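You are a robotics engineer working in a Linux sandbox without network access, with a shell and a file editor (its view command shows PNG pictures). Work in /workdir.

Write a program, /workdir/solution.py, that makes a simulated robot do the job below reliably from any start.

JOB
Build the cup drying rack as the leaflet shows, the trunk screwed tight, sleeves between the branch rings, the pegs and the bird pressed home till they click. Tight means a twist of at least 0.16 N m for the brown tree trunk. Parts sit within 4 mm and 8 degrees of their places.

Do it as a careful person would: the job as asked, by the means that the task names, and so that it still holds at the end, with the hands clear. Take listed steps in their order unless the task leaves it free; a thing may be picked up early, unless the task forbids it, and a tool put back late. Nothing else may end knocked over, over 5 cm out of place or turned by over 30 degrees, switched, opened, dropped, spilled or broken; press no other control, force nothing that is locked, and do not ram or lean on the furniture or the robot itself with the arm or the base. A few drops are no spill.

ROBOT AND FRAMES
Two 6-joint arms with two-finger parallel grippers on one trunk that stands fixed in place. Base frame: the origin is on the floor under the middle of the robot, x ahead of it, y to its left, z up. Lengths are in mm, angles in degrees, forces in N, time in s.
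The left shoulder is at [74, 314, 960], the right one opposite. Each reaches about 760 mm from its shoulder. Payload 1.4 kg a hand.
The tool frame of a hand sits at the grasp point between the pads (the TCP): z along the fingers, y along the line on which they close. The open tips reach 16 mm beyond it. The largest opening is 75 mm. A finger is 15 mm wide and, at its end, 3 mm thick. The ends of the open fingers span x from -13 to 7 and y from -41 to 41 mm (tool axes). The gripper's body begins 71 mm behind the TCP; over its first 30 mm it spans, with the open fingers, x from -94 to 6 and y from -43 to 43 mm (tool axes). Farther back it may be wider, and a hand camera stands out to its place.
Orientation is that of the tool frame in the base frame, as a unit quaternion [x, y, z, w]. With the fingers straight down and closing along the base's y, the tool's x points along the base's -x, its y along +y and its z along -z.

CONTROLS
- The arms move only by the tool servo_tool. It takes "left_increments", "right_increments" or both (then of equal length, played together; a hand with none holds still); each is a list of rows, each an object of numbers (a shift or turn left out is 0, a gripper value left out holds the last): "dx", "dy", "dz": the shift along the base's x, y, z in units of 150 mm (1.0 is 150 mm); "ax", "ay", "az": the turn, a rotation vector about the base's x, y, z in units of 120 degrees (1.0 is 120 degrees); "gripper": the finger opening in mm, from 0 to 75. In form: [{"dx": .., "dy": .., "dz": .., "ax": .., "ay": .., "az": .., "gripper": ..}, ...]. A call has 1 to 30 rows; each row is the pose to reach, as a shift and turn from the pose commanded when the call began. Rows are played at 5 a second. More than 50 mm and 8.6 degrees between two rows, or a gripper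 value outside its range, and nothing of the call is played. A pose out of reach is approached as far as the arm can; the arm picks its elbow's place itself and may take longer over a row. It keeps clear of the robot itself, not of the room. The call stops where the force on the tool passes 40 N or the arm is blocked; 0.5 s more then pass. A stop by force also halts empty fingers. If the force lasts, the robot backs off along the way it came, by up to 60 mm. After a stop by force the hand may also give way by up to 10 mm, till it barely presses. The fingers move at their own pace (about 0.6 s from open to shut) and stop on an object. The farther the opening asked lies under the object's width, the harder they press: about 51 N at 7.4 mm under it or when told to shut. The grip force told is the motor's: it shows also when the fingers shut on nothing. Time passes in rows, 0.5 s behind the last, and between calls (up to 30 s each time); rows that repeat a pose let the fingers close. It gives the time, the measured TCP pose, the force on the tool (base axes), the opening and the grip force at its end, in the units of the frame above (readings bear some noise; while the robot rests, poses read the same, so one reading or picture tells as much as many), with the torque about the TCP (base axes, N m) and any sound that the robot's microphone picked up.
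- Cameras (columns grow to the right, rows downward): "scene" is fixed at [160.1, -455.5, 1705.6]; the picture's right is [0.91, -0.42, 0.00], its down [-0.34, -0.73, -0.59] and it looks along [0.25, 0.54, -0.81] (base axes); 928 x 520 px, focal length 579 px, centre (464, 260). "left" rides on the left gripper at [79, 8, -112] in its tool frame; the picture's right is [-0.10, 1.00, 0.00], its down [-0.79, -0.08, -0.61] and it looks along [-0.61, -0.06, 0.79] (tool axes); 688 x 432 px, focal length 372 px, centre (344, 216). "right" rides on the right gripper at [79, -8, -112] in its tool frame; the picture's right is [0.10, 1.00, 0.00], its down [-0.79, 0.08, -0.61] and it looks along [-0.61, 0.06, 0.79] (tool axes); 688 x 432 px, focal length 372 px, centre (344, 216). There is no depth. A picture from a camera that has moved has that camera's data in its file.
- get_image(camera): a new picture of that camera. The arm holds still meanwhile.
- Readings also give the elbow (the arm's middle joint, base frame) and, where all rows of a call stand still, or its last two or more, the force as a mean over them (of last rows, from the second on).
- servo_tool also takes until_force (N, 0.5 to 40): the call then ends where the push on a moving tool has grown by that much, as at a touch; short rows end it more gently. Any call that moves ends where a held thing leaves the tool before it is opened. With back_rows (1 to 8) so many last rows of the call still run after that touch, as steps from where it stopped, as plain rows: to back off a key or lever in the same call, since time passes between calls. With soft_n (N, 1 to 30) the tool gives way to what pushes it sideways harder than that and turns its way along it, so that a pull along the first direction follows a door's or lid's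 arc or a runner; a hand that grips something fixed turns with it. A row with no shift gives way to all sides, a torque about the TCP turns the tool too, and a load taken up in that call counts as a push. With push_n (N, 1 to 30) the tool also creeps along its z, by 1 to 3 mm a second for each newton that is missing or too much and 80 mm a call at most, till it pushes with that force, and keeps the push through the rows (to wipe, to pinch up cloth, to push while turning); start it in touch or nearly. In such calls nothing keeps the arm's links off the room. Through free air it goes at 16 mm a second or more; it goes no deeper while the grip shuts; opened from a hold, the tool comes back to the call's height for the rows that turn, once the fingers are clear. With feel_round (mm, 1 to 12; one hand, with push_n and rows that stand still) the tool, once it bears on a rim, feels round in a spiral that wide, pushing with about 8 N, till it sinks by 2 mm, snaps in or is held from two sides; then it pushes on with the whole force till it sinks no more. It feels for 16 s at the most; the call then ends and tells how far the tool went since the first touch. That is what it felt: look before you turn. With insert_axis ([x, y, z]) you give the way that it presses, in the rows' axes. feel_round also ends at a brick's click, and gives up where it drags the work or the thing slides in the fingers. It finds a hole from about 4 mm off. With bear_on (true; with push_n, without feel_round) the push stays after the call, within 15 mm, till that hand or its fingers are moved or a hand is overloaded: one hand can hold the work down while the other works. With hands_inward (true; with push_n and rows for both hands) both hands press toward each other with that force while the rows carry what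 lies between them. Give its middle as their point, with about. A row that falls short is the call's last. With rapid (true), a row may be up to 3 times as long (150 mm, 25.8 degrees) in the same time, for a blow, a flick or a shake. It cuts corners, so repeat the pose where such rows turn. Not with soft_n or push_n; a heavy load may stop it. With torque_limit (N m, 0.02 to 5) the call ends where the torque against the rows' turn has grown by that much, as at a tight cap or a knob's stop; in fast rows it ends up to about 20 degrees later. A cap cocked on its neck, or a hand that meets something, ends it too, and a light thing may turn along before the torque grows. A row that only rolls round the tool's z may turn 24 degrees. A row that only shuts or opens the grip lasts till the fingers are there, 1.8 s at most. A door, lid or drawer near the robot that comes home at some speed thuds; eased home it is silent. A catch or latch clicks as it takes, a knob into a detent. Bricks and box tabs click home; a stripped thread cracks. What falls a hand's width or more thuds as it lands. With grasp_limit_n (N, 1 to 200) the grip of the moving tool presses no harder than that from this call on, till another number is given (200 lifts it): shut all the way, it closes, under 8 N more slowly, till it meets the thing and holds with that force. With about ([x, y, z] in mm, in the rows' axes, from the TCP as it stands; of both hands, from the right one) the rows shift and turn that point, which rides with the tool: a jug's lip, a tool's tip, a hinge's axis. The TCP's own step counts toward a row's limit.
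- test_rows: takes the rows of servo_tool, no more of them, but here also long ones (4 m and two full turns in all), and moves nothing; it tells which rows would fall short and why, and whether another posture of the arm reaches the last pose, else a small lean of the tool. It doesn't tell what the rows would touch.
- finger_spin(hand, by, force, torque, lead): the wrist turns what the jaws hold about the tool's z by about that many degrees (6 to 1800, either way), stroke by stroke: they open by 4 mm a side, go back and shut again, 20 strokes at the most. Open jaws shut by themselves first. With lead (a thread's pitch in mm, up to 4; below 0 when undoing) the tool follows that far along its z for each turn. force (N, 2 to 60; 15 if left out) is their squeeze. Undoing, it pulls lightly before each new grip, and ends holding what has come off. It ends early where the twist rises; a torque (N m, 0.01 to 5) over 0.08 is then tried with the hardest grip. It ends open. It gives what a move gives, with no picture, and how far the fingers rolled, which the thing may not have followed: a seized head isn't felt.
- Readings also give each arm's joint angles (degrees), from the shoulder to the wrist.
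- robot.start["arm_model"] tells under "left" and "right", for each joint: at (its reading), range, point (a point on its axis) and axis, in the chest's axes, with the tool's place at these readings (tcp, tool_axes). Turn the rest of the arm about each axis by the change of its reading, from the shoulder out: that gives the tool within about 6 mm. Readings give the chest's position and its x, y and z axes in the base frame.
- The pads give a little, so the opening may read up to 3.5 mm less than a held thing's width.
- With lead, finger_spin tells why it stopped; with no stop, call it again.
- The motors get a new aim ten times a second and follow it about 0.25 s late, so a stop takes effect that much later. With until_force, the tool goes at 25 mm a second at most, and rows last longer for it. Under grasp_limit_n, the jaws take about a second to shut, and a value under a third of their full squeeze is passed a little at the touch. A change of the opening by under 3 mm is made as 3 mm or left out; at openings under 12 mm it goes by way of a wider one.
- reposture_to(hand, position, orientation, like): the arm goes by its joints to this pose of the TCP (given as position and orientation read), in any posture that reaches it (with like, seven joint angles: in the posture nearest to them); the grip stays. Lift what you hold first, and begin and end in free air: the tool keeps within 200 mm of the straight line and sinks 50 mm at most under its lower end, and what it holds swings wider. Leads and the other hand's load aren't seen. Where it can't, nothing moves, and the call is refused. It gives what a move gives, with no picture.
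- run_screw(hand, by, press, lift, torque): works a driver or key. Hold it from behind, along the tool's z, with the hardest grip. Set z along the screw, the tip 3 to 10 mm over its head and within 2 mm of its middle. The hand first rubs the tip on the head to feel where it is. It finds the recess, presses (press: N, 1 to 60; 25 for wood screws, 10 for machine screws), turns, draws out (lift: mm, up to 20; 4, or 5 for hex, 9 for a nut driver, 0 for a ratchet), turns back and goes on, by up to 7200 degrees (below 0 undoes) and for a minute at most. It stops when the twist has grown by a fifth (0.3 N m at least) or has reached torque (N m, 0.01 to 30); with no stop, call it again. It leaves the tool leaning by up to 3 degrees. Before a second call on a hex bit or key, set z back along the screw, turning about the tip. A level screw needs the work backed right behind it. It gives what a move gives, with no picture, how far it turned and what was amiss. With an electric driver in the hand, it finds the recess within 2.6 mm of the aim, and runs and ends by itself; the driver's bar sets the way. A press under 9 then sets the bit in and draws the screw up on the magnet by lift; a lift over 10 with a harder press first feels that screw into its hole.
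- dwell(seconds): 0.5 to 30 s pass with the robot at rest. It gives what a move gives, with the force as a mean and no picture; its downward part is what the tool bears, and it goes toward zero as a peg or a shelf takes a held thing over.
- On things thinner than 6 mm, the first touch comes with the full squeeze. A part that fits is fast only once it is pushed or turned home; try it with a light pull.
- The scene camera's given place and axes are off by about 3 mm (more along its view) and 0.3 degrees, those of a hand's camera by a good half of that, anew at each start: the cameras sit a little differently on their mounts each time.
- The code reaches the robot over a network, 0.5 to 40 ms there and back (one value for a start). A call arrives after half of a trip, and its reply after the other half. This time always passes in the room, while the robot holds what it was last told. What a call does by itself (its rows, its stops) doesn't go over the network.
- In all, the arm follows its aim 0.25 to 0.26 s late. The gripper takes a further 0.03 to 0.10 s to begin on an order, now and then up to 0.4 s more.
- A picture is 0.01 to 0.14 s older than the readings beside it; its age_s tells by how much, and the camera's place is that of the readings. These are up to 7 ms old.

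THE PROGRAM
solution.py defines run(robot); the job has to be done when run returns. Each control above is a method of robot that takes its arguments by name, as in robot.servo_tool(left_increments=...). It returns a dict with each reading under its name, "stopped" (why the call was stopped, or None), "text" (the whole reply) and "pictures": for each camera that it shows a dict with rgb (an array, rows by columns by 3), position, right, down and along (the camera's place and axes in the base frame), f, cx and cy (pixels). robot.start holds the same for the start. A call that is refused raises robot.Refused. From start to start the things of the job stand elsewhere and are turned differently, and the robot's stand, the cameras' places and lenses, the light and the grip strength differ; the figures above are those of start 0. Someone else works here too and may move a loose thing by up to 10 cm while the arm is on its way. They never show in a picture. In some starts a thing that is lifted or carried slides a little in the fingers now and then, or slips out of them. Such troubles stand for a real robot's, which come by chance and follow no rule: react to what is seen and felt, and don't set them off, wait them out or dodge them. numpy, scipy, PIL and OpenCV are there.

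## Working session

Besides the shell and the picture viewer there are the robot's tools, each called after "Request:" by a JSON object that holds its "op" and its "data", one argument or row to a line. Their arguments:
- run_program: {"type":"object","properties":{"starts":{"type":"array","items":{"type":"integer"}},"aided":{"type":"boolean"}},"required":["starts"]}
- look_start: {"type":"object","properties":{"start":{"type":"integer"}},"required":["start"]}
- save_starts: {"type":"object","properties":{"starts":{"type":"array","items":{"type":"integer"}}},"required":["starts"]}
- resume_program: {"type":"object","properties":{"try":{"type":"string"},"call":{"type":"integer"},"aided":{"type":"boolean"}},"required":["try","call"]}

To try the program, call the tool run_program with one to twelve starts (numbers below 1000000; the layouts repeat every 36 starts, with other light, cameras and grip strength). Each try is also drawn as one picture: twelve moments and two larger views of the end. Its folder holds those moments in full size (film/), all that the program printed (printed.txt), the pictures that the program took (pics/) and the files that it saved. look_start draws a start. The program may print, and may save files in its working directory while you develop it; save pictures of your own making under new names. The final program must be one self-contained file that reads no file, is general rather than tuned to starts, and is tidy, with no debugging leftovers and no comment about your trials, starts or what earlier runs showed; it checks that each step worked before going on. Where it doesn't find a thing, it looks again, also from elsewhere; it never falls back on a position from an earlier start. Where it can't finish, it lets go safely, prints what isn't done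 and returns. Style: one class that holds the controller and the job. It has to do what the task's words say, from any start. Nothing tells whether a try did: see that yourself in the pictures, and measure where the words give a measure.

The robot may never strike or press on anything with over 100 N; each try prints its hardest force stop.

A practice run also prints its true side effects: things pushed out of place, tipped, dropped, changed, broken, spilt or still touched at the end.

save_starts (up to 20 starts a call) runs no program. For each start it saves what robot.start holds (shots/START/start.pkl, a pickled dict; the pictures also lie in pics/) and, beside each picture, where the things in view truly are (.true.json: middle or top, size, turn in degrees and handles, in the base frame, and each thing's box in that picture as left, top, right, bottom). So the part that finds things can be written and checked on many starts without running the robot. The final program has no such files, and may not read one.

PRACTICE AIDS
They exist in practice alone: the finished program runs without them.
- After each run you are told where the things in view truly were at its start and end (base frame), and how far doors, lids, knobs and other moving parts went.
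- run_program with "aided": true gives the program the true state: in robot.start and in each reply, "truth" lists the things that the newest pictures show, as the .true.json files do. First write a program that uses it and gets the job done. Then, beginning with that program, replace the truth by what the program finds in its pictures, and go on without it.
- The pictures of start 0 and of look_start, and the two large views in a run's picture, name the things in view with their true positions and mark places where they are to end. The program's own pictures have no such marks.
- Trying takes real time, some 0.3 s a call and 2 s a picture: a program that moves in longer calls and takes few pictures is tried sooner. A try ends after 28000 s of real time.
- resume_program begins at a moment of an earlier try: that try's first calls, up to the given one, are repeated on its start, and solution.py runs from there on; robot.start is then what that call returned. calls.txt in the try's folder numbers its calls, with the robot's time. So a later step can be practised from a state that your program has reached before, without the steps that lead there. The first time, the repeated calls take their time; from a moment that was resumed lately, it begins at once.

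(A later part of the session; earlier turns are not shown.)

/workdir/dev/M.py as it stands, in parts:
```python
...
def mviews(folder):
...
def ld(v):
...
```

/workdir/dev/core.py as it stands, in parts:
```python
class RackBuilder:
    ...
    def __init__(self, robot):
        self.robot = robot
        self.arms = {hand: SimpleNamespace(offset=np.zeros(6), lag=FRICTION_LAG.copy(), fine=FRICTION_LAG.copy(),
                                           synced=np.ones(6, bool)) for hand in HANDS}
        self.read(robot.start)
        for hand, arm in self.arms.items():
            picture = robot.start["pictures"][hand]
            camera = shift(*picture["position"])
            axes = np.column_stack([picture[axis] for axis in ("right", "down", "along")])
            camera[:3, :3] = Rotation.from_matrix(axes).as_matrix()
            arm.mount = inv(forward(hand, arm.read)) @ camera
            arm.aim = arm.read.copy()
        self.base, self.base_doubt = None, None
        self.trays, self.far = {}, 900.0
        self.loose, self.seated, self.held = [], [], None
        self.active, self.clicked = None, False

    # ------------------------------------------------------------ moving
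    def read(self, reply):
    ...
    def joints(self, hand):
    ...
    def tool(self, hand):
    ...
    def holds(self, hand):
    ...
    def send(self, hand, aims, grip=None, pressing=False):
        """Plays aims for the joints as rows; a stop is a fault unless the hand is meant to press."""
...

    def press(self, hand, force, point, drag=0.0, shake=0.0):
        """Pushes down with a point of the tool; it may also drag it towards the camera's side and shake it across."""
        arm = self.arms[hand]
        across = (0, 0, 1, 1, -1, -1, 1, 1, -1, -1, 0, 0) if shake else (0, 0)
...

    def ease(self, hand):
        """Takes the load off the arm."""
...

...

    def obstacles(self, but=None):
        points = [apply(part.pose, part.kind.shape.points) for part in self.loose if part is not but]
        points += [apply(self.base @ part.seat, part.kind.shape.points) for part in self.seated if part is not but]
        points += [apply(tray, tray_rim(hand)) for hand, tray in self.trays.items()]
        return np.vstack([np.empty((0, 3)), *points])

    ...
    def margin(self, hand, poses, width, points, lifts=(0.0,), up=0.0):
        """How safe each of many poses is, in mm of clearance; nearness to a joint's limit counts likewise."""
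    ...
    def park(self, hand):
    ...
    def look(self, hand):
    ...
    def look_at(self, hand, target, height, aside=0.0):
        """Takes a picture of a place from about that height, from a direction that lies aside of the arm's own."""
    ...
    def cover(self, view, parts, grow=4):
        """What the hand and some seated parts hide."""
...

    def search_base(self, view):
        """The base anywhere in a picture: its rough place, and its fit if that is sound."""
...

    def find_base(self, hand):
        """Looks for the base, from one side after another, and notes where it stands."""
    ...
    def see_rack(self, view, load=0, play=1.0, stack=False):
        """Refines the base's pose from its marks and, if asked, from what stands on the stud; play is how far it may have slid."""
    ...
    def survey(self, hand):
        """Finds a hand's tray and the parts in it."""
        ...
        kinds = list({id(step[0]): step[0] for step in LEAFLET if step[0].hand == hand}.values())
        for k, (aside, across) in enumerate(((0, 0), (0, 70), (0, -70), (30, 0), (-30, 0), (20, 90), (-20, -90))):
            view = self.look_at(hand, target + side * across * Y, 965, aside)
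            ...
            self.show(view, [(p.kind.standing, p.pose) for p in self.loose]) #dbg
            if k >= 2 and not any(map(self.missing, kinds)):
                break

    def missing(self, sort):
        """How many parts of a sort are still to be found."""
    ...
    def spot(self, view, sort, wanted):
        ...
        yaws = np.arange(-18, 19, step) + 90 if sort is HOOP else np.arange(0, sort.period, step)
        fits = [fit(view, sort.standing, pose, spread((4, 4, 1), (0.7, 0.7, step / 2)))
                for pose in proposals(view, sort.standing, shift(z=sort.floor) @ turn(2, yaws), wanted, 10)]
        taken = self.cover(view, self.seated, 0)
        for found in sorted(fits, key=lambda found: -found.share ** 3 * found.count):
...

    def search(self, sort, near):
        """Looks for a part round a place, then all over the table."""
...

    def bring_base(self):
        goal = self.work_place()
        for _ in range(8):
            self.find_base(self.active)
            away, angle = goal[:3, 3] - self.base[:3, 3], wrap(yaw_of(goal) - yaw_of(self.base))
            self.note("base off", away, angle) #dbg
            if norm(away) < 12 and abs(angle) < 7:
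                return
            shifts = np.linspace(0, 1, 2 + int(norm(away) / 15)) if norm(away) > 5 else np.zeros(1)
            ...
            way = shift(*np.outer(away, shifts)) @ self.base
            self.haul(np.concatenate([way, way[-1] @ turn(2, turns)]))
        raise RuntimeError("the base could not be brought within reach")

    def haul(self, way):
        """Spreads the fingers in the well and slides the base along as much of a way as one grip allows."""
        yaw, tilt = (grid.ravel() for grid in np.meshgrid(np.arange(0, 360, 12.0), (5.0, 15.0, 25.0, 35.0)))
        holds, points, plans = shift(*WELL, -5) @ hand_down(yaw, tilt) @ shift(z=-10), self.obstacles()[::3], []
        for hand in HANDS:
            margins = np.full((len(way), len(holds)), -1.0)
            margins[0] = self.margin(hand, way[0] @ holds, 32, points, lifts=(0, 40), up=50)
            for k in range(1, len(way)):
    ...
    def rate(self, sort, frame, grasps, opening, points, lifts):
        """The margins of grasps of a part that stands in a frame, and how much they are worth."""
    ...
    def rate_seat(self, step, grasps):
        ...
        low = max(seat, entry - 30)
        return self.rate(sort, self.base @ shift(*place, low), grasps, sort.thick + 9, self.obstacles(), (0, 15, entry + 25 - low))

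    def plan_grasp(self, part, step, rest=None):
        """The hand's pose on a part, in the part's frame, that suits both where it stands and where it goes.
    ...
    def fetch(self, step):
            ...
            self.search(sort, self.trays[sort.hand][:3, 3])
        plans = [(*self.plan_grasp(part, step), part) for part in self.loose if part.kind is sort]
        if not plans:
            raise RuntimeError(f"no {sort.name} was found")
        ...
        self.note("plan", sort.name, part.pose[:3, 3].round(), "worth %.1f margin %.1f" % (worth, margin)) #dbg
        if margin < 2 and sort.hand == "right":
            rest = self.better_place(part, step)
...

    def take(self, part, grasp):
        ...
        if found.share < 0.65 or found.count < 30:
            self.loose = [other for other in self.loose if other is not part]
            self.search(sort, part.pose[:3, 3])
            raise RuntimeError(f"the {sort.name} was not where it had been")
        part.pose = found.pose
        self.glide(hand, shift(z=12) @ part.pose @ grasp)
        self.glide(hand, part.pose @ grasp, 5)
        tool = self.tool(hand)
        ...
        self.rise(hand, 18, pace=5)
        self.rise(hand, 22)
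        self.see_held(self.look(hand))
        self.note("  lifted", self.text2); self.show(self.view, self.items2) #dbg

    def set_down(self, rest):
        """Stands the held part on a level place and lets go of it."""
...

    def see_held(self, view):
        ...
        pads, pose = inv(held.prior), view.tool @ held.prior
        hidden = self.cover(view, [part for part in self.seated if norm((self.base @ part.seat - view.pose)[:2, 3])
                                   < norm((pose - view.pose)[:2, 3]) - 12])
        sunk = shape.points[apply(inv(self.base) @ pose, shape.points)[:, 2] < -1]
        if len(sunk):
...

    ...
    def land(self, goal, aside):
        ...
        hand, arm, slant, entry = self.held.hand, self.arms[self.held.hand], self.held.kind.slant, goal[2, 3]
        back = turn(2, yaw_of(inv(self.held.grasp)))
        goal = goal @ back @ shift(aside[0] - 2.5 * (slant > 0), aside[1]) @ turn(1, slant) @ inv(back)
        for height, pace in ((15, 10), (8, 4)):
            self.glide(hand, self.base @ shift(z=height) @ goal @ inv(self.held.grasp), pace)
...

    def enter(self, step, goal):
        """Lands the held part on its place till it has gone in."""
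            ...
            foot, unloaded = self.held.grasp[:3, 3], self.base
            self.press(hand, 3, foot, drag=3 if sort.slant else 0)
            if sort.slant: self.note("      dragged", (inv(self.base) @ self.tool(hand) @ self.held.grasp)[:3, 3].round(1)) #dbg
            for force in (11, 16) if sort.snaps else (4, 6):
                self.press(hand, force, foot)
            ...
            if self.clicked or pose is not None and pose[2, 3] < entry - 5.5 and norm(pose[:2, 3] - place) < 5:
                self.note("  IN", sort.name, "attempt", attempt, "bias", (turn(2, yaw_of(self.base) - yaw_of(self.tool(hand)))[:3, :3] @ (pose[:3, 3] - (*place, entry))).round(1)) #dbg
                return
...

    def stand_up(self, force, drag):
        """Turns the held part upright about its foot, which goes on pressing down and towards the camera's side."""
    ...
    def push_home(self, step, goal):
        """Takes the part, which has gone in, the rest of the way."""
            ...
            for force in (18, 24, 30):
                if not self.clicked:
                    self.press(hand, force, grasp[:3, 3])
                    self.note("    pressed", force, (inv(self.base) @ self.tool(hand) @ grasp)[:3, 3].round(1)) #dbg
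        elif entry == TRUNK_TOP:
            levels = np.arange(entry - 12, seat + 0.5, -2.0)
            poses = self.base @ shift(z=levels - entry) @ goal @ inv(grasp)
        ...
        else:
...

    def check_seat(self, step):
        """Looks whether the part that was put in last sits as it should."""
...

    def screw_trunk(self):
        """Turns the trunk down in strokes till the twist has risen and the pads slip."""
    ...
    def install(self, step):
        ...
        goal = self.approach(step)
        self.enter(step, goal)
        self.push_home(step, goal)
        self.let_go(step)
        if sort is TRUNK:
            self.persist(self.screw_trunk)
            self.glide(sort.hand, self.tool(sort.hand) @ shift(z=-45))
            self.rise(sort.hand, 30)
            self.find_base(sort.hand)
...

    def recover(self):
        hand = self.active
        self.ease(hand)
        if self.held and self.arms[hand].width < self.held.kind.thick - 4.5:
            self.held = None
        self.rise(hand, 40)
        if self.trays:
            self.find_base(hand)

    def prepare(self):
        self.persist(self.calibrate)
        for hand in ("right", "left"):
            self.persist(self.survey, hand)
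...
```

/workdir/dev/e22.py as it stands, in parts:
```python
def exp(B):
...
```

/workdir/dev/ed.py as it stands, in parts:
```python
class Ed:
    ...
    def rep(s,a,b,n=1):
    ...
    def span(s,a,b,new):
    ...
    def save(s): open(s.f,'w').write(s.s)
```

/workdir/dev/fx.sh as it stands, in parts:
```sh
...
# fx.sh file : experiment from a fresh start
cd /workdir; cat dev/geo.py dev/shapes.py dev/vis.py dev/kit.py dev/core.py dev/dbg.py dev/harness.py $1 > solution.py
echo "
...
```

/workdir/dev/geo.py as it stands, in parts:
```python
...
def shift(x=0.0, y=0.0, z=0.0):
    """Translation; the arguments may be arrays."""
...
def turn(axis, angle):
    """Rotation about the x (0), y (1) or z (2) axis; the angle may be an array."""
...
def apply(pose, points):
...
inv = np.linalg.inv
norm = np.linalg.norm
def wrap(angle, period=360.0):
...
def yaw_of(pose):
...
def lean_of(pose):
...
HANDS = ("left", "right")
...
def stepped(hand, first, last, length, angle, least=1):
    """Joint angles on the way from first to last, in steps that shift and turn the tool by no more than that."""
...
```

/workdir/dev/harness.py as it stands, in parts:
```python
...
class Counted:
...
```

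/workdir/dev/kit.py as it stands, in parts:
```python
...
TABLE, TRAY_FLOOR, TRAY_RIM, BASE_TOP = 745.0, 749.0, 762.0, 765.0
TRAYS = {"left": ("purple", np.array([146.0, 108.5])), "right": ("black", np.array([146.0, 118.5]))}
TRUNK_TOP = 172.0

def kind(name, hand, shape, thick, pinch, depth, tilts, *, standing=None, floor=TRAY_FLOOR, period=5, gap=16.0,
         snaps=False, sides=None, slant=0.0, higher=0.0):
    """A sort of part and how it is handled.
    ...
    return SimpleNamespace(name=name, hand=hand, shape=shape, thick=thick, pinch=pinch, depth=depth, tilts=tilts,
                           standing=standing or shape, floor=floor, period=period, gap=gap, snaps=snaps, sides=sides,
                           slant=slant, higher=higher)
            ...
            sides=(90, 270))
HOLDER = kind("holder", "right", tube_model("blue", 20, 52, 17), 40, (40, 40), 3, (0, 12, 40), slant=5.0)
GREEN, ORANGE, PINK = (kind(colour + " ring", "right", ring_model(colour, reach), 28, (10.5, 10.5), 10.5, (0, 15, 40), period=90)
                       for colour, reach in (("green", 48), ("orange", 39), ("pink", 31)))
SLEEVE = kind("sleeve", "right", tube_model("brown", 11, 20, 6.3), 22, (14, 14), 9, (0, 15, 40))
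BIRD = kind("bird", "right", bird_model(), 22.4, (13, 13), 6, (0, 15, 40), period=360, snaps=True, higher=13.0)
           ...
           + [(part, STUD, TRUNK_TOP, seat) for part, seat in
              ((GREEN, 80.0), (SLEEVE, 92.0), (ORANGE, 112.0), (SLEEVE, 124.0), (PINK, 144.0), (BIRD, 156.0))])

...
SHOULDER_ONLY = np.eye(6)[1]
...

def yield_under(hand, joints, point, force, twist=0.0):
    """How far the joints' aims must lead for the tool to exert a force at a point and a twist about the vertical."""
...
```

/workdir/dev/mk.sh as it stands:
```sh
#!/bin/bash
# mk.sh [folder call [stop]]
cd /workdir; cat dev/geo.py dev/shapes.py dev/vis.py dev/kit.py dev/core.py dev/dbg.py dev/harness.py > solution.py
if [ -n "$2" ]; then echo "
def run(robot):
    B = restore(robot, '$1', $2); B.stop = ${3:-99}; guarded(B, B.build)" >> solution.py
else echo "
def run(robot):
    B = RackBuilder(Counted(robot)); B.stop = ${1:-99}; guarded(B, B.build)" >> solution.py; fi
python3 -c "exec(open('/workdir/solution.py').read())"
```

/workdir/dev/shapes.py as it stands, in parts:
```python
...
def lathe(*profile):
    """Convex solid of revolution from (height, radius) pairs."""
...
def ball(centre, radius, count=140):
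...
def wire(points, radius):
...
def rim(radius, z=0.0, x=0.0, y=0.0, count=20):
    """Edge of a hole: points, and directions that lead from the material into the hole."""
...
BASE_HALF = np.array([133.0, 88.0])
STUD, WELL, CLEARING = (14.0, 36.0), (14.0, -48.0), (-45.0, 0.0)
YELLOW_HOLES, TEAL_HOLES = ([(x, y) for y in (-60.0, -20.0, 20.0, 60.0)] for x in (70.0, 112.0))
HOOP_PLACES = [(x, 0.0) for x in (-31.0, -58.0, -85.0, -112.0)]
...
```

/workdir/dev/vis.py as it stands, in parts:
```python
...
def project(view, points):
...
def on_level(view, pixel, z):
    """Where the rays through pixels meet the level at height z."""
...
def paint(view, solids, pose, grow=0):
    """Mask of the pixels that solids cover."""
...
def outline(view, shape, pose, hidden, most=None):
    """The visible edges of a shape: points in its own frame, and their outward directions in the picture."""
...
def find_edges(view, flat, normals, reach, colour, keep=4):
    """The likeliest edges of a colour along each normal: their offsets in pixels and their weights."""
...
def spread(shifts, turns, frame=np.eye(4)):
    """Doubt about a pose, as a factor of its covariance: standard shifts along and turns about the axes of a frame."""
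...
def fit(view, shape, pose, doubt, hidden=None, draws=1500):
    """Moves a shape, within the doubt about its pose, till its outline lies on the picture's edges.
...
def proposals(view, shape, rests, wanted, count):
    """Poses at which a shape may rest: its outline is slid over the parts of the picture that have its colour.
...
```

View /workdir/z.png

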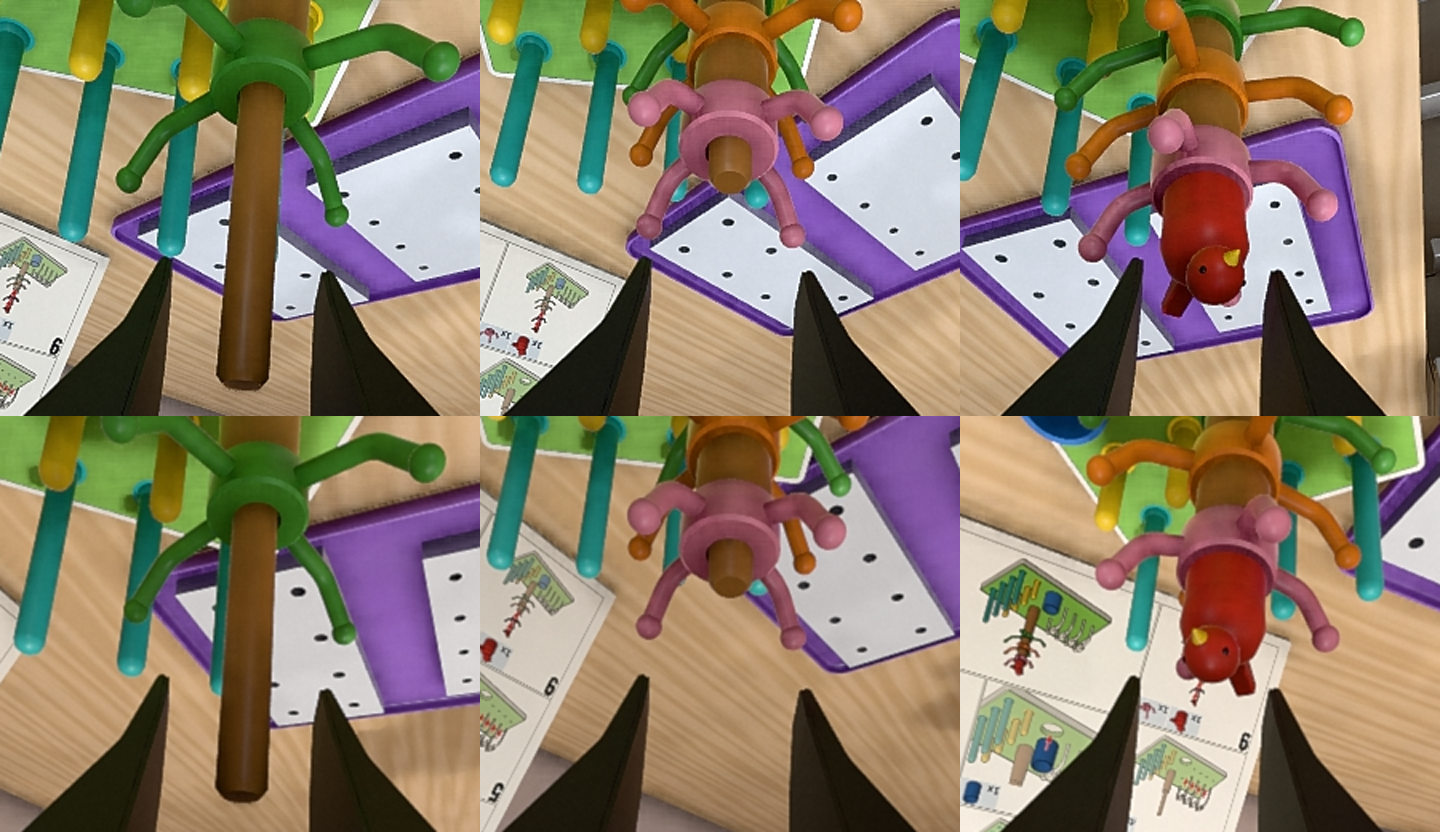

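```bash
cd /workdir; cat > /tmp/a.py <<'E'
exec(open('/workdir/dev/M.py').read())
import re
R={'green':48,'orange':39,'pink':31}
data=[]
for F in ('036_start11','036_start5','036_start4','036_start2'):
    V=mviews(F)
    for l in open(f'/workdir/runs/{F}/log.txt'):
        n=l.split()[0]
        if ' lifted ' in l:
            v=V[int(n)]
            if 'ring' in v.kind: data.append((ld(v),v.kind.split()[0],v.tool@v.grasp))
        m=re.search(r'CHECK (\w+) ring (\S+)/',l)
        if m and float(m[2])>0.5:
            v=V[int(n)]; p=v.base@v.seated[-1][1]; data.append((ld(v),m[1],p@shift(z={'green':0,'orange':2,'pink':4}[m[1]])))
def ring2(colour, reach, elbow=0.75, hub_r=14.0, hub=12.2, root_z=5.5, elbow_z=9.5, tip_z=22.5, r=3.05, tip_r=4.0, hole=6.3, fr=14.0, fh=2.0, dr=0):
    reach+=dr
    solids = [lathe((0, hub_r), (hub, hub_r)), lathe((hub-fh, fr), (hub, fr))]
    for angle in (45, 135, 225, 315):
        path = apply(turn(2, angle), [(hub_r - 1, 0, root_z), (elbow * reach, 0, elbow_z), (reach, 0, tip_z)])
        solids += wire(path, r) + [ball(path[-1], tip_r)]
    return SimpleNamespace(colour=colour,solids=solids,marks=rim(hole,hub))
base=dict(elbow=0.75, hub_r=14.0, hub=12.2, root_z=5.5, elbow_z=9.5, tip_z=22.5, r=3.05, tip_r=4.0, hole=6.3, fr=14.0,dr=0)
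D=[]
for v,c,p in data:
    s=ring2(c,R[c]); b=max((fit(v,s,fit(v,s,p@turn(2,a),spread(3,(2,2,4)),draws=3000).pose,spread(1,1)) for a in (0,-12,12)),key=lambda f:f.share)
    if b.share>0.6: D.append([v,c,b.pose])
print(len(D))
def score(P,upd=False):
    S={c:ring2(c,R[c],**P) for c in R}; t=[]
    for d in D:
        v,c,p=d
        f=fit(v,S[c],p,spread(0.25,0.25),draws=10); f=fit(v,S[c],f.pose,spread(0.25,0.25),draws=10)
        pts,nn=outline(v,S[c],f.pose,v.hidden); o,w=find_edges(v,project(v,apply(f.pose,pts))+f.swell*nn,nn,4,c,3)
        t.append((np.minimum(w,0.6)/0.6*np.exp(-0.5*(o/0.8)**2)).max(1).mean())
        if upd: d[2]=f.pose
    return np.mean(t)
t0=time.time(); best=score(base,True); print(best,time.time()-t0)
steps=dict(hub=0.8,hub_r=0.4,fr=0.4,root_z=0.7,elbow_z=0.7,tip_z=0.6,elbow=0.025,r=0.15,tip_r=0.2,hole=0.3,dr=0.5)
for it in range(3):
    for k,st in steps.items():
        for sg in (1,-1):
            imp=False
            while time.time()-t0<520:
                P=dict(base); P[k]+=sg*st/(1+it*0.5); s=score(P)
                if s>best+2e-4: base=P; best=score(P,True); imp=True
                else: break
            if imp: break
    print(round(best,3),{k:round(x,2) for k,x in base.items()},flush=True)
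E
python3 /tmp/a.py
```

```text
Traceback (most recent call last):
  File "/tmp/a.py", line 8, in <module>
    n=l.split()[0]
      ~~~~~~~~~^^^
IndexError: list index out of range
```

```bash
cd /workdir; sed -i 's/n=l.split()\[0\]/n=l[:4]/' /tmp/a.py; python3 /tmp/a.py
```

```text
17
0.711960501029945 0.40855884552001953
0.729 {'elbow': 0.75, 'hub_r': 14.0, 'hub': 13.0, 'root_z': 5.5, 'elbow_z': 9.5, 'tip_z': 23.1, 'r': 3.05, 'tip_r': 4.0, 'hole': 6.3, 'fr': 13.6, 'dr': 0}
0.746 {'elbow': 0.75, 'hub_r': 14.0, 'hub': 13.0, 'root_z': 5.97, 'elbow_z': 9.5, 'tip_z': 23.1, 'r': 3.05, 'tip_r': 4.13, 'hole': 6.3, 'fr': 13.87, 'dr': 0}
0.749 {'elbow': 0.75, 'hub_r': 14.0, 'hub': 13.0, 'root_z': 5.97, 'elbow_z': 9.5, 'tip_z': 23.1, 'r': 3.12, 'tip_r': 4.13, 'hole': 6.3, 'fr': 13.67, 'dr': 0}
```

```bash
cd /workdir; python3 - <<'E'
s=open('/tmp/a.py').read()
s=s[:s.index('t0=time.time()')]
s=s.replace("spread(0.25,0.25),draws=10); f=","spread(0.6,0.4),draws=200); f=")
s+='''
keys=list(base); st=np.array([dict(hub=0.8,hub_r=0.3,fr=0.3,root_z=0.7,elbow_z=0.7,tip_z=0.7,elbow=0.02,r=0.1,tip_r=0.15,hole=0.25,dr=0.5)[k] for k in keys])
m=np.array([base[k] for k in keys],float); m[keys.index('hub')]=13.5; m[keys.index('root_z')]=6.3;m[keys.index('elbow_z')]=10.3;m[keys.index('tip_z')]=23.4
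rng=np.random.default_rng(0); t0=time.time()
for it in range(30):
    s0=score(dict(zip(keys,m)),True)
    E_=rng.standard_normal((12,len(m))); E_=np.vstack([E_,-E_]); sg=0.8*0.96**it
    sc=np.array([score(dict(zip(keys,m+e*st*sg))) for e in E_]); top=np.argsort(-sc)[:7]
    m=m+E_[top].mean(0)*st*sg
    if it%4==0: print(round(s0,3),{k:round(float(x),2) for k,x in zip(keys,m)},flush=True)
    if time.time()-t0>400: break
print({k:round(float(x),2) for k,x in zip(keys,m)})
'''
open('/tmp/b.py','w').write(s)
E
python3 /tmp/b.py
```

```text
17
0.709 {'elbow': 0.76, 'hub_r': 13.87, 'hub': 13.28, 'root_z': 5.81, 'elbow_z': 10.03, 'tip_z': 23.26, 'r': 3.05, 'tip_r': 4.04, 'hole': 6.29, 'fr': 13.93, 'dr': 0.2}
0.753 {'elbow': 0.75, 'hub_r': 13.95, 'hub': 13.08, 'root_z': 6.07, 'elbow_z': 9.9, 'tip_z': 23.47, 'r': 3.02, 'tip_r': 4.1, 'hole': 6.29, 'fr': 13.88, 'dr': 0.03}
0.756 {'elbow': 0.76, 'hub_r': 14.0, 'hub': 13.16, 'root_z': 6.14, 'elbow_z': 9.91, 'tip_z': 23.42, 'r': 3.07, 'tip_r': 4.11, 'hole': 6.28, 'fr': 13.87, 'dr': 0.08}
0.758 {'elbow': 0.75, 'hub_r': 14.03, 'hub': 13.11, 'root_z': 6.21, 'elbow_z': 9.85, 'tip_z': 23.5, 'r': 3.07, 'tip_r': 4.11, 'hole': 6.26, 'fr': 13.89, 'dr': 0.17}
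0.758 {'elbow': 0.76, 'hub_r': 14.11, 'hub': 13.13, 'root_z': 6.01, 'elbow_z': 9.94, 'tip_z': 23.4, 'r': 3.09, 'tip_r': 4.11, 'hole': 6.25, 'fr': 14.01, 'dr': 0.27}
0.754 {'elbow': 0.76, 'hub_r': 14.09, 'hub': 13.13, 'root_z': 6.2, 'elbow_z': 9.93, 'tip_z': 23.59, 'r': 3.1, 'tip_r': 4.12, 'hole': 6.28, 'fr': 14.06, 'dr': 0.21}
0.759 {'elbow': 0.76, 'hub_r': 14.08, 'hub': 13.37, 'root_z': 6.12, 'elbow_z': 10.01, 'tip_z': 23.5, 'r': 3.13, 'tip_r': 4.15, 'hole': 6.3, 'fr': 14.0, 'dr': 0.33}
0.76 {'elbow': 0.75, 'hub_r': 14.02, 'hub': 13.41, 'root_z': 6.16, 'elbow_z': 10.09, 'tip_z': 23.61, 'r': 3.13, 'tip_r': 4.15, 'hole': 6.27, 'fr': 13.96, 'dr': 0.42}
{'elbow': 0.75, 'hub_r': 14.03, 'hub': 13.45, 'root_z': 6.15, 'elbow_z': 10.13, 'tip_z': 23.71, 'r': 3.14, 'tip_r': 4.16, 'hole': 6.29, 'fr': 13.95, 'dr': 0.41}
```

```bash
cd /workdir/dev; cat > /tmp/e.py <<'E'
exec(open('ed.py').read())
e=Ed('shapes.py')
e.rep("elbow=0.75, hub_r=14.0, hub=12.2, root_z=5.5, elbow_z=9.5, tip_z=22.5, r=3.05, tip_r=4.0, hole=6.3","elbow=0.75, hub_r=14.0, hub=13.5, root_z=6.2, elbow_z=10.1, tip_z=23.7, r=3.14, tip_r=4.16, hole=6.3")
e.save()
e=Ed('kit.py')
e.rep('(("green", 48), ("orange", 39), ("pink", 31))','(("green", 48.4), ("orange", 39.4), ("pink", 31.4))')
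e.rep("(SLEEVE, 92.0), (ORANGE, 112.0), (SLEEVE, 124.0), (PINK, 144.0), (BIRD, 156.0)","(SLEEVE, 94.0), (ORANGE, 114.0), (SLEEVE, 128.0), (PINK, 148.0), (BIRD, 162.0)")
e.rep("(0, 12, 40), slant=5.0)","(0, 10, 35), slant=13.0)")
e.rep("def yield_under(",'''def slanted(grasp, slant):
    """The lean of a part towards the camera's side, given the hand's pose in the part's frame."""
    side = turn(2, yaw_of(grasp))
    return side @ turn(1, slant) @ inv(side)


def yield_under(''')
e.save()
e=Ed('core.py')
e.span("    def obstacles(self, but=None):","        points += [apply(tray,",'''    def obstacles(self, but=None, rack=True):
        points = [apply(part.pose, part.kind.shape.points) for part in self.loose if part is not but]
        points += [apply(self.base @ part.seat, part.kind.shape.points) for part in self.seated if rack and part is not but]
''')
e.rep('''        return self.rate(sort, self.base @ shift(*place, low), grasps, sort.thick + 9, self.obstacles(), (0, 15, entry + 25 - low))
''','''        frame, points = self.base @ shift(*place, low), self.obstacles()
        rating = self.rate(sort, frame, grasps, sort.thick + 9, points, (0, 15, entry + 25 - low))
        if sort.slant:
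            leaning = shift(z=entry - low) @ slanted(grasps, sort.slant) @ grasps
            rating = np.minimum(rating, self.rate(sort, frame, leaning, sort.thick, points, (0, 15)))
        return rating
''')
e.rep("self.obstacles()[::3], []\n","self.obstacles(rack=False)[::3], []\n")
e.rep('''        for hand in HANDS:
            margins = np.full((len(way), len(holds)), -1.0)
            margins[0] = self.margin(hand, way[0] @ holds, 32, points,''','''        for hand in (hand for hand in HANDS if not self.holds(hand)):
            margins = np.full((len(way), len(holds)), -1.0)
            margins[0] = self.margin(hand, way[0] @ holds, 32, self.obstacles(),''')
e.rep('''        back = turn(2, yaw_of(inv(self.held.grasp)))
        goal = goal @ back @ shift(aside[0] - 2.5 * (slant > 0), aside[1]) @ turn(1, slant) @ inv(back)
''','''        grasp = inv(self.held.grasp)
        goal = goal @ shift(*apply(turn(2, yaw_of(grasp)), (aside[0] - 0.2 * slant, aside[1], 0))) @ slanted(grasp, slant)
''')
e.span("            self.press(hand, 3, foot, drag=3 if","            for force in (11, 16)",'''            self.press(hand, 3, foot, drag=2.5 if sort.slant else 0)
            if sort.slant:
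                self.stand_up(3, 1.5)
''')
e.rep('''@ (pose[:3, 3] - (*place, entry))).round(1)) #dbg''','''@ (pose[:3, 3] - (*place, entry))).round(1) if pose is not None else None) #dbg''')
e.span("    def press(self","    def ease(",'''    def press(self, hand, force, point, drag=0.0):
        """Pushes down with a point of the tool, and may drag it towards the camera's side."""
        arm, push = self.arms[hand], apply(turn(2, yaw_of(self.tool(hand))), (drag, 0, -force))
        aim = arm.read + yield_under(hand, self.joints(hand), point, push) + 1.5 * SHOULDER_ONLY
        self.send(hand, [*stepped(hand, arm.aim, aim, 14, 2.5, least=3), aim, aim][:30], pressing=True)

''')
e.rep('''        elif entry == TRUNK_TOP:
            levels''','''            if not self.clicked:
                raise RuntimeError(f"the {sort.name} did not click")
        elif entry == TRUNK_TOP:
            levels''')
e.span("    def check_seat(self","    def screw_trunk(",'''    def inspect(self, view, step):
        """The pose on the base in which a picture shows the part that was put in last, or None."""
        sort, place, entry, seat = step
        part = self.seated.pop()
        self.see_rack(view, paint(view, sort.standing.solids, self.base @ part.seat, 8), 2, stack=entry == TRUNK_TOP)
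        hidden, best = self.cover(view, self.in_front(view, self.base @ part.seat), 2), None
        self.seated.append(part)
        for height in np.arange(0, entry - seat + 1, 8.0):
            for spin in (0, -12, 12, -26, 26) if sort.period == 90 else (0,):
                found = fit(view, sort.standing, self.base @ shift(z=height) @ part.seat @ turn(2, spin),
                            spread((0.6, 0.6, 2.5), (1.5, 1.5, min(4, sort.period / 20))), hidden, draws=3000)
                if best is None or found.share > best.share + 0.08:
                    best = found
                if best.share > 0.75:
                    break
            if best.share > 0.55:
                break
        pose = inv(self.base) @ best.pose
        self.note("  CHECK", sort.name, "%.2f/%d" % (best.share, best.count), (pose[:3, 3] - (*place, seat)).round(1), "lean %.1f yaw %.1f" % (lean_of(pose), wrap(yaw_of(pose), sort.period)), "click", self.clicked, self.text); self.show(view, self.items + [(sort.standing, best.pose)]) #dbg
        return pose if best.share > 0.5 and best.count > 20 else None

    def check_seat(self, step):
        """Looks whether the part that was put in last sits as it should; if not, it counts as loose again."""
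        sort, place, entry, seat = step
        part, faulty = self.seated[-1], []
        for aside in (None, 0, 35):
            view = self.look(sort.hand) if aside is None else self.look_at(sort.hand, apply(self.base, (*place, seat)), BASE_TOP + entry + 110, aside)
            pose = self.inspect(view, step)
            if pose is None:
                continue
            if pose[2, 3] < seat + 4.5 and lean_of(pose) < 6 and abs(wrap(yaw_of(pose), sort.period)) < 5:
                part.seat = shift(*place, seat) @ turn(2, yaw_of(pose))
                return
            faulty.append(pose)
            if len(faulty) == 2 and not sort.snaps:
                self.seated.pop()
                self.loose.append(SimpleNamespace(kind=sort, pose=self.base @ pose, worth=1.0))
                raise RuntimeError(f"the {sort.name} does not sit right")
        self.doubts.append(f"the {sort.name} was put in, but not seen to sit right")

''')
e.rep('''        hidden = self.cover(view, [part for part in self.seated if norm((self.base @ part.seat - view.pose)[:2, 3])
                                   < norm((pose - view.pose)[:2, 3]) - 12])
''','''        hidden = self.cover(view, self.in_front(view, pose))
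''')
e.rep("    def search_base(self",'''    def in_front(self, view, pose):
        """The seated parts that are nearer to the camera than a pose."""
        reach = norm((pose - view.pose)[:2, 3]) - 12
        return [part for part in self.seated if norm((self.base @ part.seat - view.pose)[:2, 3]) < reach]

    def floor_under(self, place):
        """The height of what a part stands on."""
        if np.all(np.abs(apply(inv(self.base), place)[:2]) < BASE_HALF):
            return BASE_TOP
        in_tray = any(np.all(np.abs(apply(inv(tray), place)[:2]) < TRAYS[hand][1]) for hand, tray in self.trays.items())
        return TRAY_FLOOR if in_tray else TABLE

    def search_base(self''')
e.rep('''        fits = [fit(view, sort.standing, pose, spread((4, 4, 1), (0.7, 0.7, step / 2)))
                for pose in proposals(view, sort.standing, shift(z=sort.floor) @ turn(2, yaws), wanted, 10)]
''','''        fits = []
        for pose in proposals(view, sort.standing, shift(z=TRAY_FLOOR) @ turn(2, yaws), wanted, 10):
            middle, rise = apply(pose, sort.shape.points.mean(0)), self.floor_under(pose[:3, 3]) - TRAY_FLOOR
            pose = shift(*on_level(view, project(view, middle), middle[2] + rise) - middle) @ pose
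            fits.append(fit(view, sort.standing, pose, spread((4, 4, 1), (0.7, 0.7, step / 2))))
''')
e.rep('''            self.loose = [other for other in self.loose if other is not part]
            self.search(sort, part.pose[:3, 3])
            raise''','''            self.loose = [other for other in self.loose if other is not part]
            self.rise(hand, 60)
            self.survey(hand)
            if self.missing(sort):
                self.search(sort, part.pose[:3, 3])
            raise''')
e.rep('''        for k, (aside, across) in enumerate(((0, 0), (0, 70),''','''        known = [part for part in self.loose if part.kind.hand == hand]
        for part in known:
            part.worth = 0.0
        for k, (aside, across) in enumerate(((0, 0), (0, 70),''')
e.rep('''            if k >= 2 and not any(map(self.missing, kinds)):
                break
''','''            if k >= 2 and not any(map(self.missing, kinds)) and all(part.worth for part in self.loose):
                break
''')
e.rep('''        known = [part for part in self.loose if part.kind.hand == hand]
        for part in known:
            part.worth = 0.0
''','''        for part in self.loose:
            part.worth *= part.kind.hand != hand
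''')
e.rep('''        plans = [(*self.plan_grasp(part, step), part) for part in self.loose if part.kind is sort]
''','''        parts = [part for part in self.loose if part.kind is sort]
        in_the_way = [part for part in parts if self.floor_under(part.pose[:3, 3]) == BASE_TOP]
        plans = [(*self.plan_grasp(part, step), part) for part in in_the_way or parts]
''')
e.rep('''        if margin < 2 and sort.hand == "right":''','''        if margin < 2 and sort.hand == "right" and not (in_the_way and self.seated):''')
e.rep('''        self.rise(hand, 22)
        self.see_held''','''        self.rise(hand, 22 + self.height_to_clear(part.pose))
        self.see_held''')
e.rep("    def set_down(self",'''    def height_to_clear(self, pose):
        """How far a part that is on the trunk must rise to come off it."""
        place = (inv(self.base) @ pose)[:3, 3]
        return max(0.0, TRUNK_TOP - place[2]) if self.seated and norm(place[:2] - STUD) < 9 else 0.0

    def set_down(self''')
e.span("    def recover(self):","    def prepare(",'''    def recover(self):
        hand = self.active
        self.ease(hand)
        if self.held and self.arms[self.held.hand].width < self.held.kind.thick - 4.5:
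            self.held = None
        self.rise(hand, 40 + (self.height_to_clear(self.tool(hand) @ self.held.grasp) if self.holds(hand) else 0))
        if self.trays:
            self.find_base(hand)
        if self.placed and not any(part.kind is HOLDER for part in self.seated):
            self.bring_base(45, 20)

''')
e.rep("    def bring_base(self):\n",'''    def bring_base(self, near=12.0, aligned=7.0):
        """Slides the base to the work place, unless it stands that near to it and is that well aligned."""
''')
e.rep('''            self.find_base(self.active)
            away, angle''','''            away, angle''')
e.rep('''            if norm(away) < 12 and abs(angle) < 7:
                return''','''            if norm(away) < near and abs(angle) < aligned:
                self.placed = True
                return''')
e.rep('''            self.haul(np.concatenate([way, way[-1] @ turn(2, turns)]))
''','''            self.haul(np.concatenate([way, way[-1] @ turn(2, turns)]))
            self.find_base(self.active)
''')
e.rep("        self.active, self.clicked = None, False\n","        self.active, self.clicked, self.placed, self.doubts = None, False, False, []\n")
e.rep('''        self.enter(step, goal)
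        self.push_home(step, goal)
''','''        try:
            self.enter(step, goal)
            self.push_home(step, goal)
        except RuntimeError:
            if not (sort.snaps and self.clicked):
                raise
''')
e.rep('''        for hand in HANDS:
            self.park(hand)''','''        for hand in HANDS:
            self.park(hand)
        print(self.doubts); score(self) #dbg''')
e.save()
e=Ed('kit.py')
e.rep("standing=None, floor=TRAY_FLOOR, ","standing=None, ")
e.rep("floor=floor, ","")
e.save()
E
python3 /tmp/e.py; cat ed.py; python3 - <<'E'
import json,glob
f=sorted(glob.glob('/workdir/shots/*/pics/*scene*true.json'))[0]
d=json.load(open(f)); print(type(d), len(d)); t=d if isinstance(d,list) else list(d.values())[0]
print(t[:2]); print([x.get('name') for x in t])
E
```

```text
class Ed:
    def __init__(s,f): s.f='/workdir/dev/'+f; s.s=open(s.f).read()
    def rep(s,a,b,n=1):
        assert s.s.count(a)==n,(s.s.count(a),a); s.s=s.s.replace(a,b)
    def span(s,a,b,new):
        assert s.s.count(a)==1,(s.s.count(a),a)
        i=s.s.index(a); j=s.s.index(b,i+1) if b else len(s.s); s.s=s.s[:i]+new+s.s[j:]
    def save(s): open(s.f,'w').write(s.s)
<class 'dict'> 2Traceback (most recent call last):
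  File "<stdin>", line 4, in <module>
TypeError: 'float' object is not subscriptable
```

```bash
cd /workdir; python3 - <<'E'
import json,glob
f=sorted(glob.glob('/workdir/shots/*/pics/*scene*true.json'))[0]
d=json.load(open(f)); print(d.keys()); t=list(d.values())[1]
print(t[:1]); print([list(x.values())[0] for x in t])
E
grep -n "prepare" -A8 dev/core.py | head -14
```

```text
dict_keys(['time_s', 'things'])
[{'name': 'green rack base', 'centre': [470.0, 69.0, 763.0], 'size': [266.0, 176.0, 36.0], 'yaw': 145.0, 'tilt': 0, 'foot_top_z': [745.0, 781.0], 'box': [419, 252, 567, 349]}]
['green rack base', 'white plate hoop', 'white plate hoop', 'white plate hoop', 'white plate hoop', 'blue spoon holder', 'large green branch ring', 'brown trunk sleeve', 'medium orange branch ring', 'brown trunk sleeve', 'small pink branch ring', 'short yellow peg', 'short yellow peg', 'short yellow peg', 'short yellow peg', 'tall teal peg']
913:    def prepare(self):
914-        self.persist(self.calibrate)
915-        for hand in ("right", "left"):
916-            self.persist(self.survey, hand)
917-        self.far = max(tray[0, 3] for tray in self.trays.values()) + 165
918-        self.note("FOUND", len(self.loose), [(p.kind.name[:3], *p.pose[:2, 3].round().astype(int).tolist(), round(float(p.worth), 2)) for p in self.loose]); self.checkpoint("surveyed") #dbg
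919-        self.persist(self.bring_base)
920-
921-    def build(self):
--
923:            self.prepare()
924-        while len(self.seated) < min(len(LEAFLET), self.stop):
925-            self.checkpoint("step %d" % len(self.seated)) #dbg
926-            if len(self.seated) in self.skip: self.seated.append(SimpleNamespace(kind=YELLOW, seat=self.seated[1].seat)); continue #dbg
```

```bash
cd /workdir/dev; cat >> harness.py <<'E'
TRUTHS = []
_old_getattr = Counted.__getattr__
def _ga(self, name):
    f = _old_getattr(self, name)
    def call(*a, **k):
        r = f(*a, **k)
        if name == 'get_image' and 'truth' in r:
            TRUTHS.append((self.n, r['truth'])); pickle.dump(TRUTHS, open('truth.pkl', 'wb'))
        return r
    return call
Counted.__getattr__ = _ga
def score(B):
    r = B.robot.get_image(camera='scene')
    if 'truth' not in r: return
    T = list(r['truth']); names = {t['name'] for t in T}
    for n, tr in TRUTHS[::-1]:
        new = [t for t in tr if t['name'] not in names]; T += new; names |= {t['name'] for t in new}
    b = [t for t in T if 'base' in t['name']][0]; base = shift(*b['centre'][:2], 0) @ turn(2, b['yaw'])
    W = {'trunk': [(*STUD, 852)], 'yellow': [(*h, 784) for h in YELLOW_HOLES], 'teal': [(*h, 807) for h in TEAL_HOLES], 'hoop': [(*h, 788) for h in HOOP_PLACES],
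         'holder': [(*WELL, 779)], 'green branch': [(*STUD, 858)], 'orange': [(*STUD, 892)], 'pink': [(*STUD, 926)], 'sleeve': [(*STUD, 869), (*STUD, 903)], 'bird': [(*STUD, 944.5)]}
    bad, info = [], []
    for t in T:
        k = [k for k in W if k in t['name']]
        if not k: continue
        k = k[-1]; p = apply(inv(base), t['centre']); e = min((p - w for w in W[k]), key=norm)
        y = wrap(t['yaw'] - b['yaw'], 90) if k in ('green branch', 'orange', 'pink', 'bird', 'hoop') else 0
        s = '%s %s y%.0f t%s' % (k[:6], e.round().astype(int).tolist(), y, t.get('tilt'))
        if k in ('green branch', 'orange', 'pink', 'bird'): info.append('%s%.0f' % (k[0], y))
        if k == 'bird': info.append(str(e.round().astype(int).tolist()))
        if norm(e) > (3.2 if k != 'bird' else 6) or abs(y) > 6 or t.get('tilt', 0) > 5: bad.append(s)
    B.note('SCORE', len(T), 'BAD' if bad else 'ok', bad, *info)
E
./mk.sh
```

```text
(no output)
```

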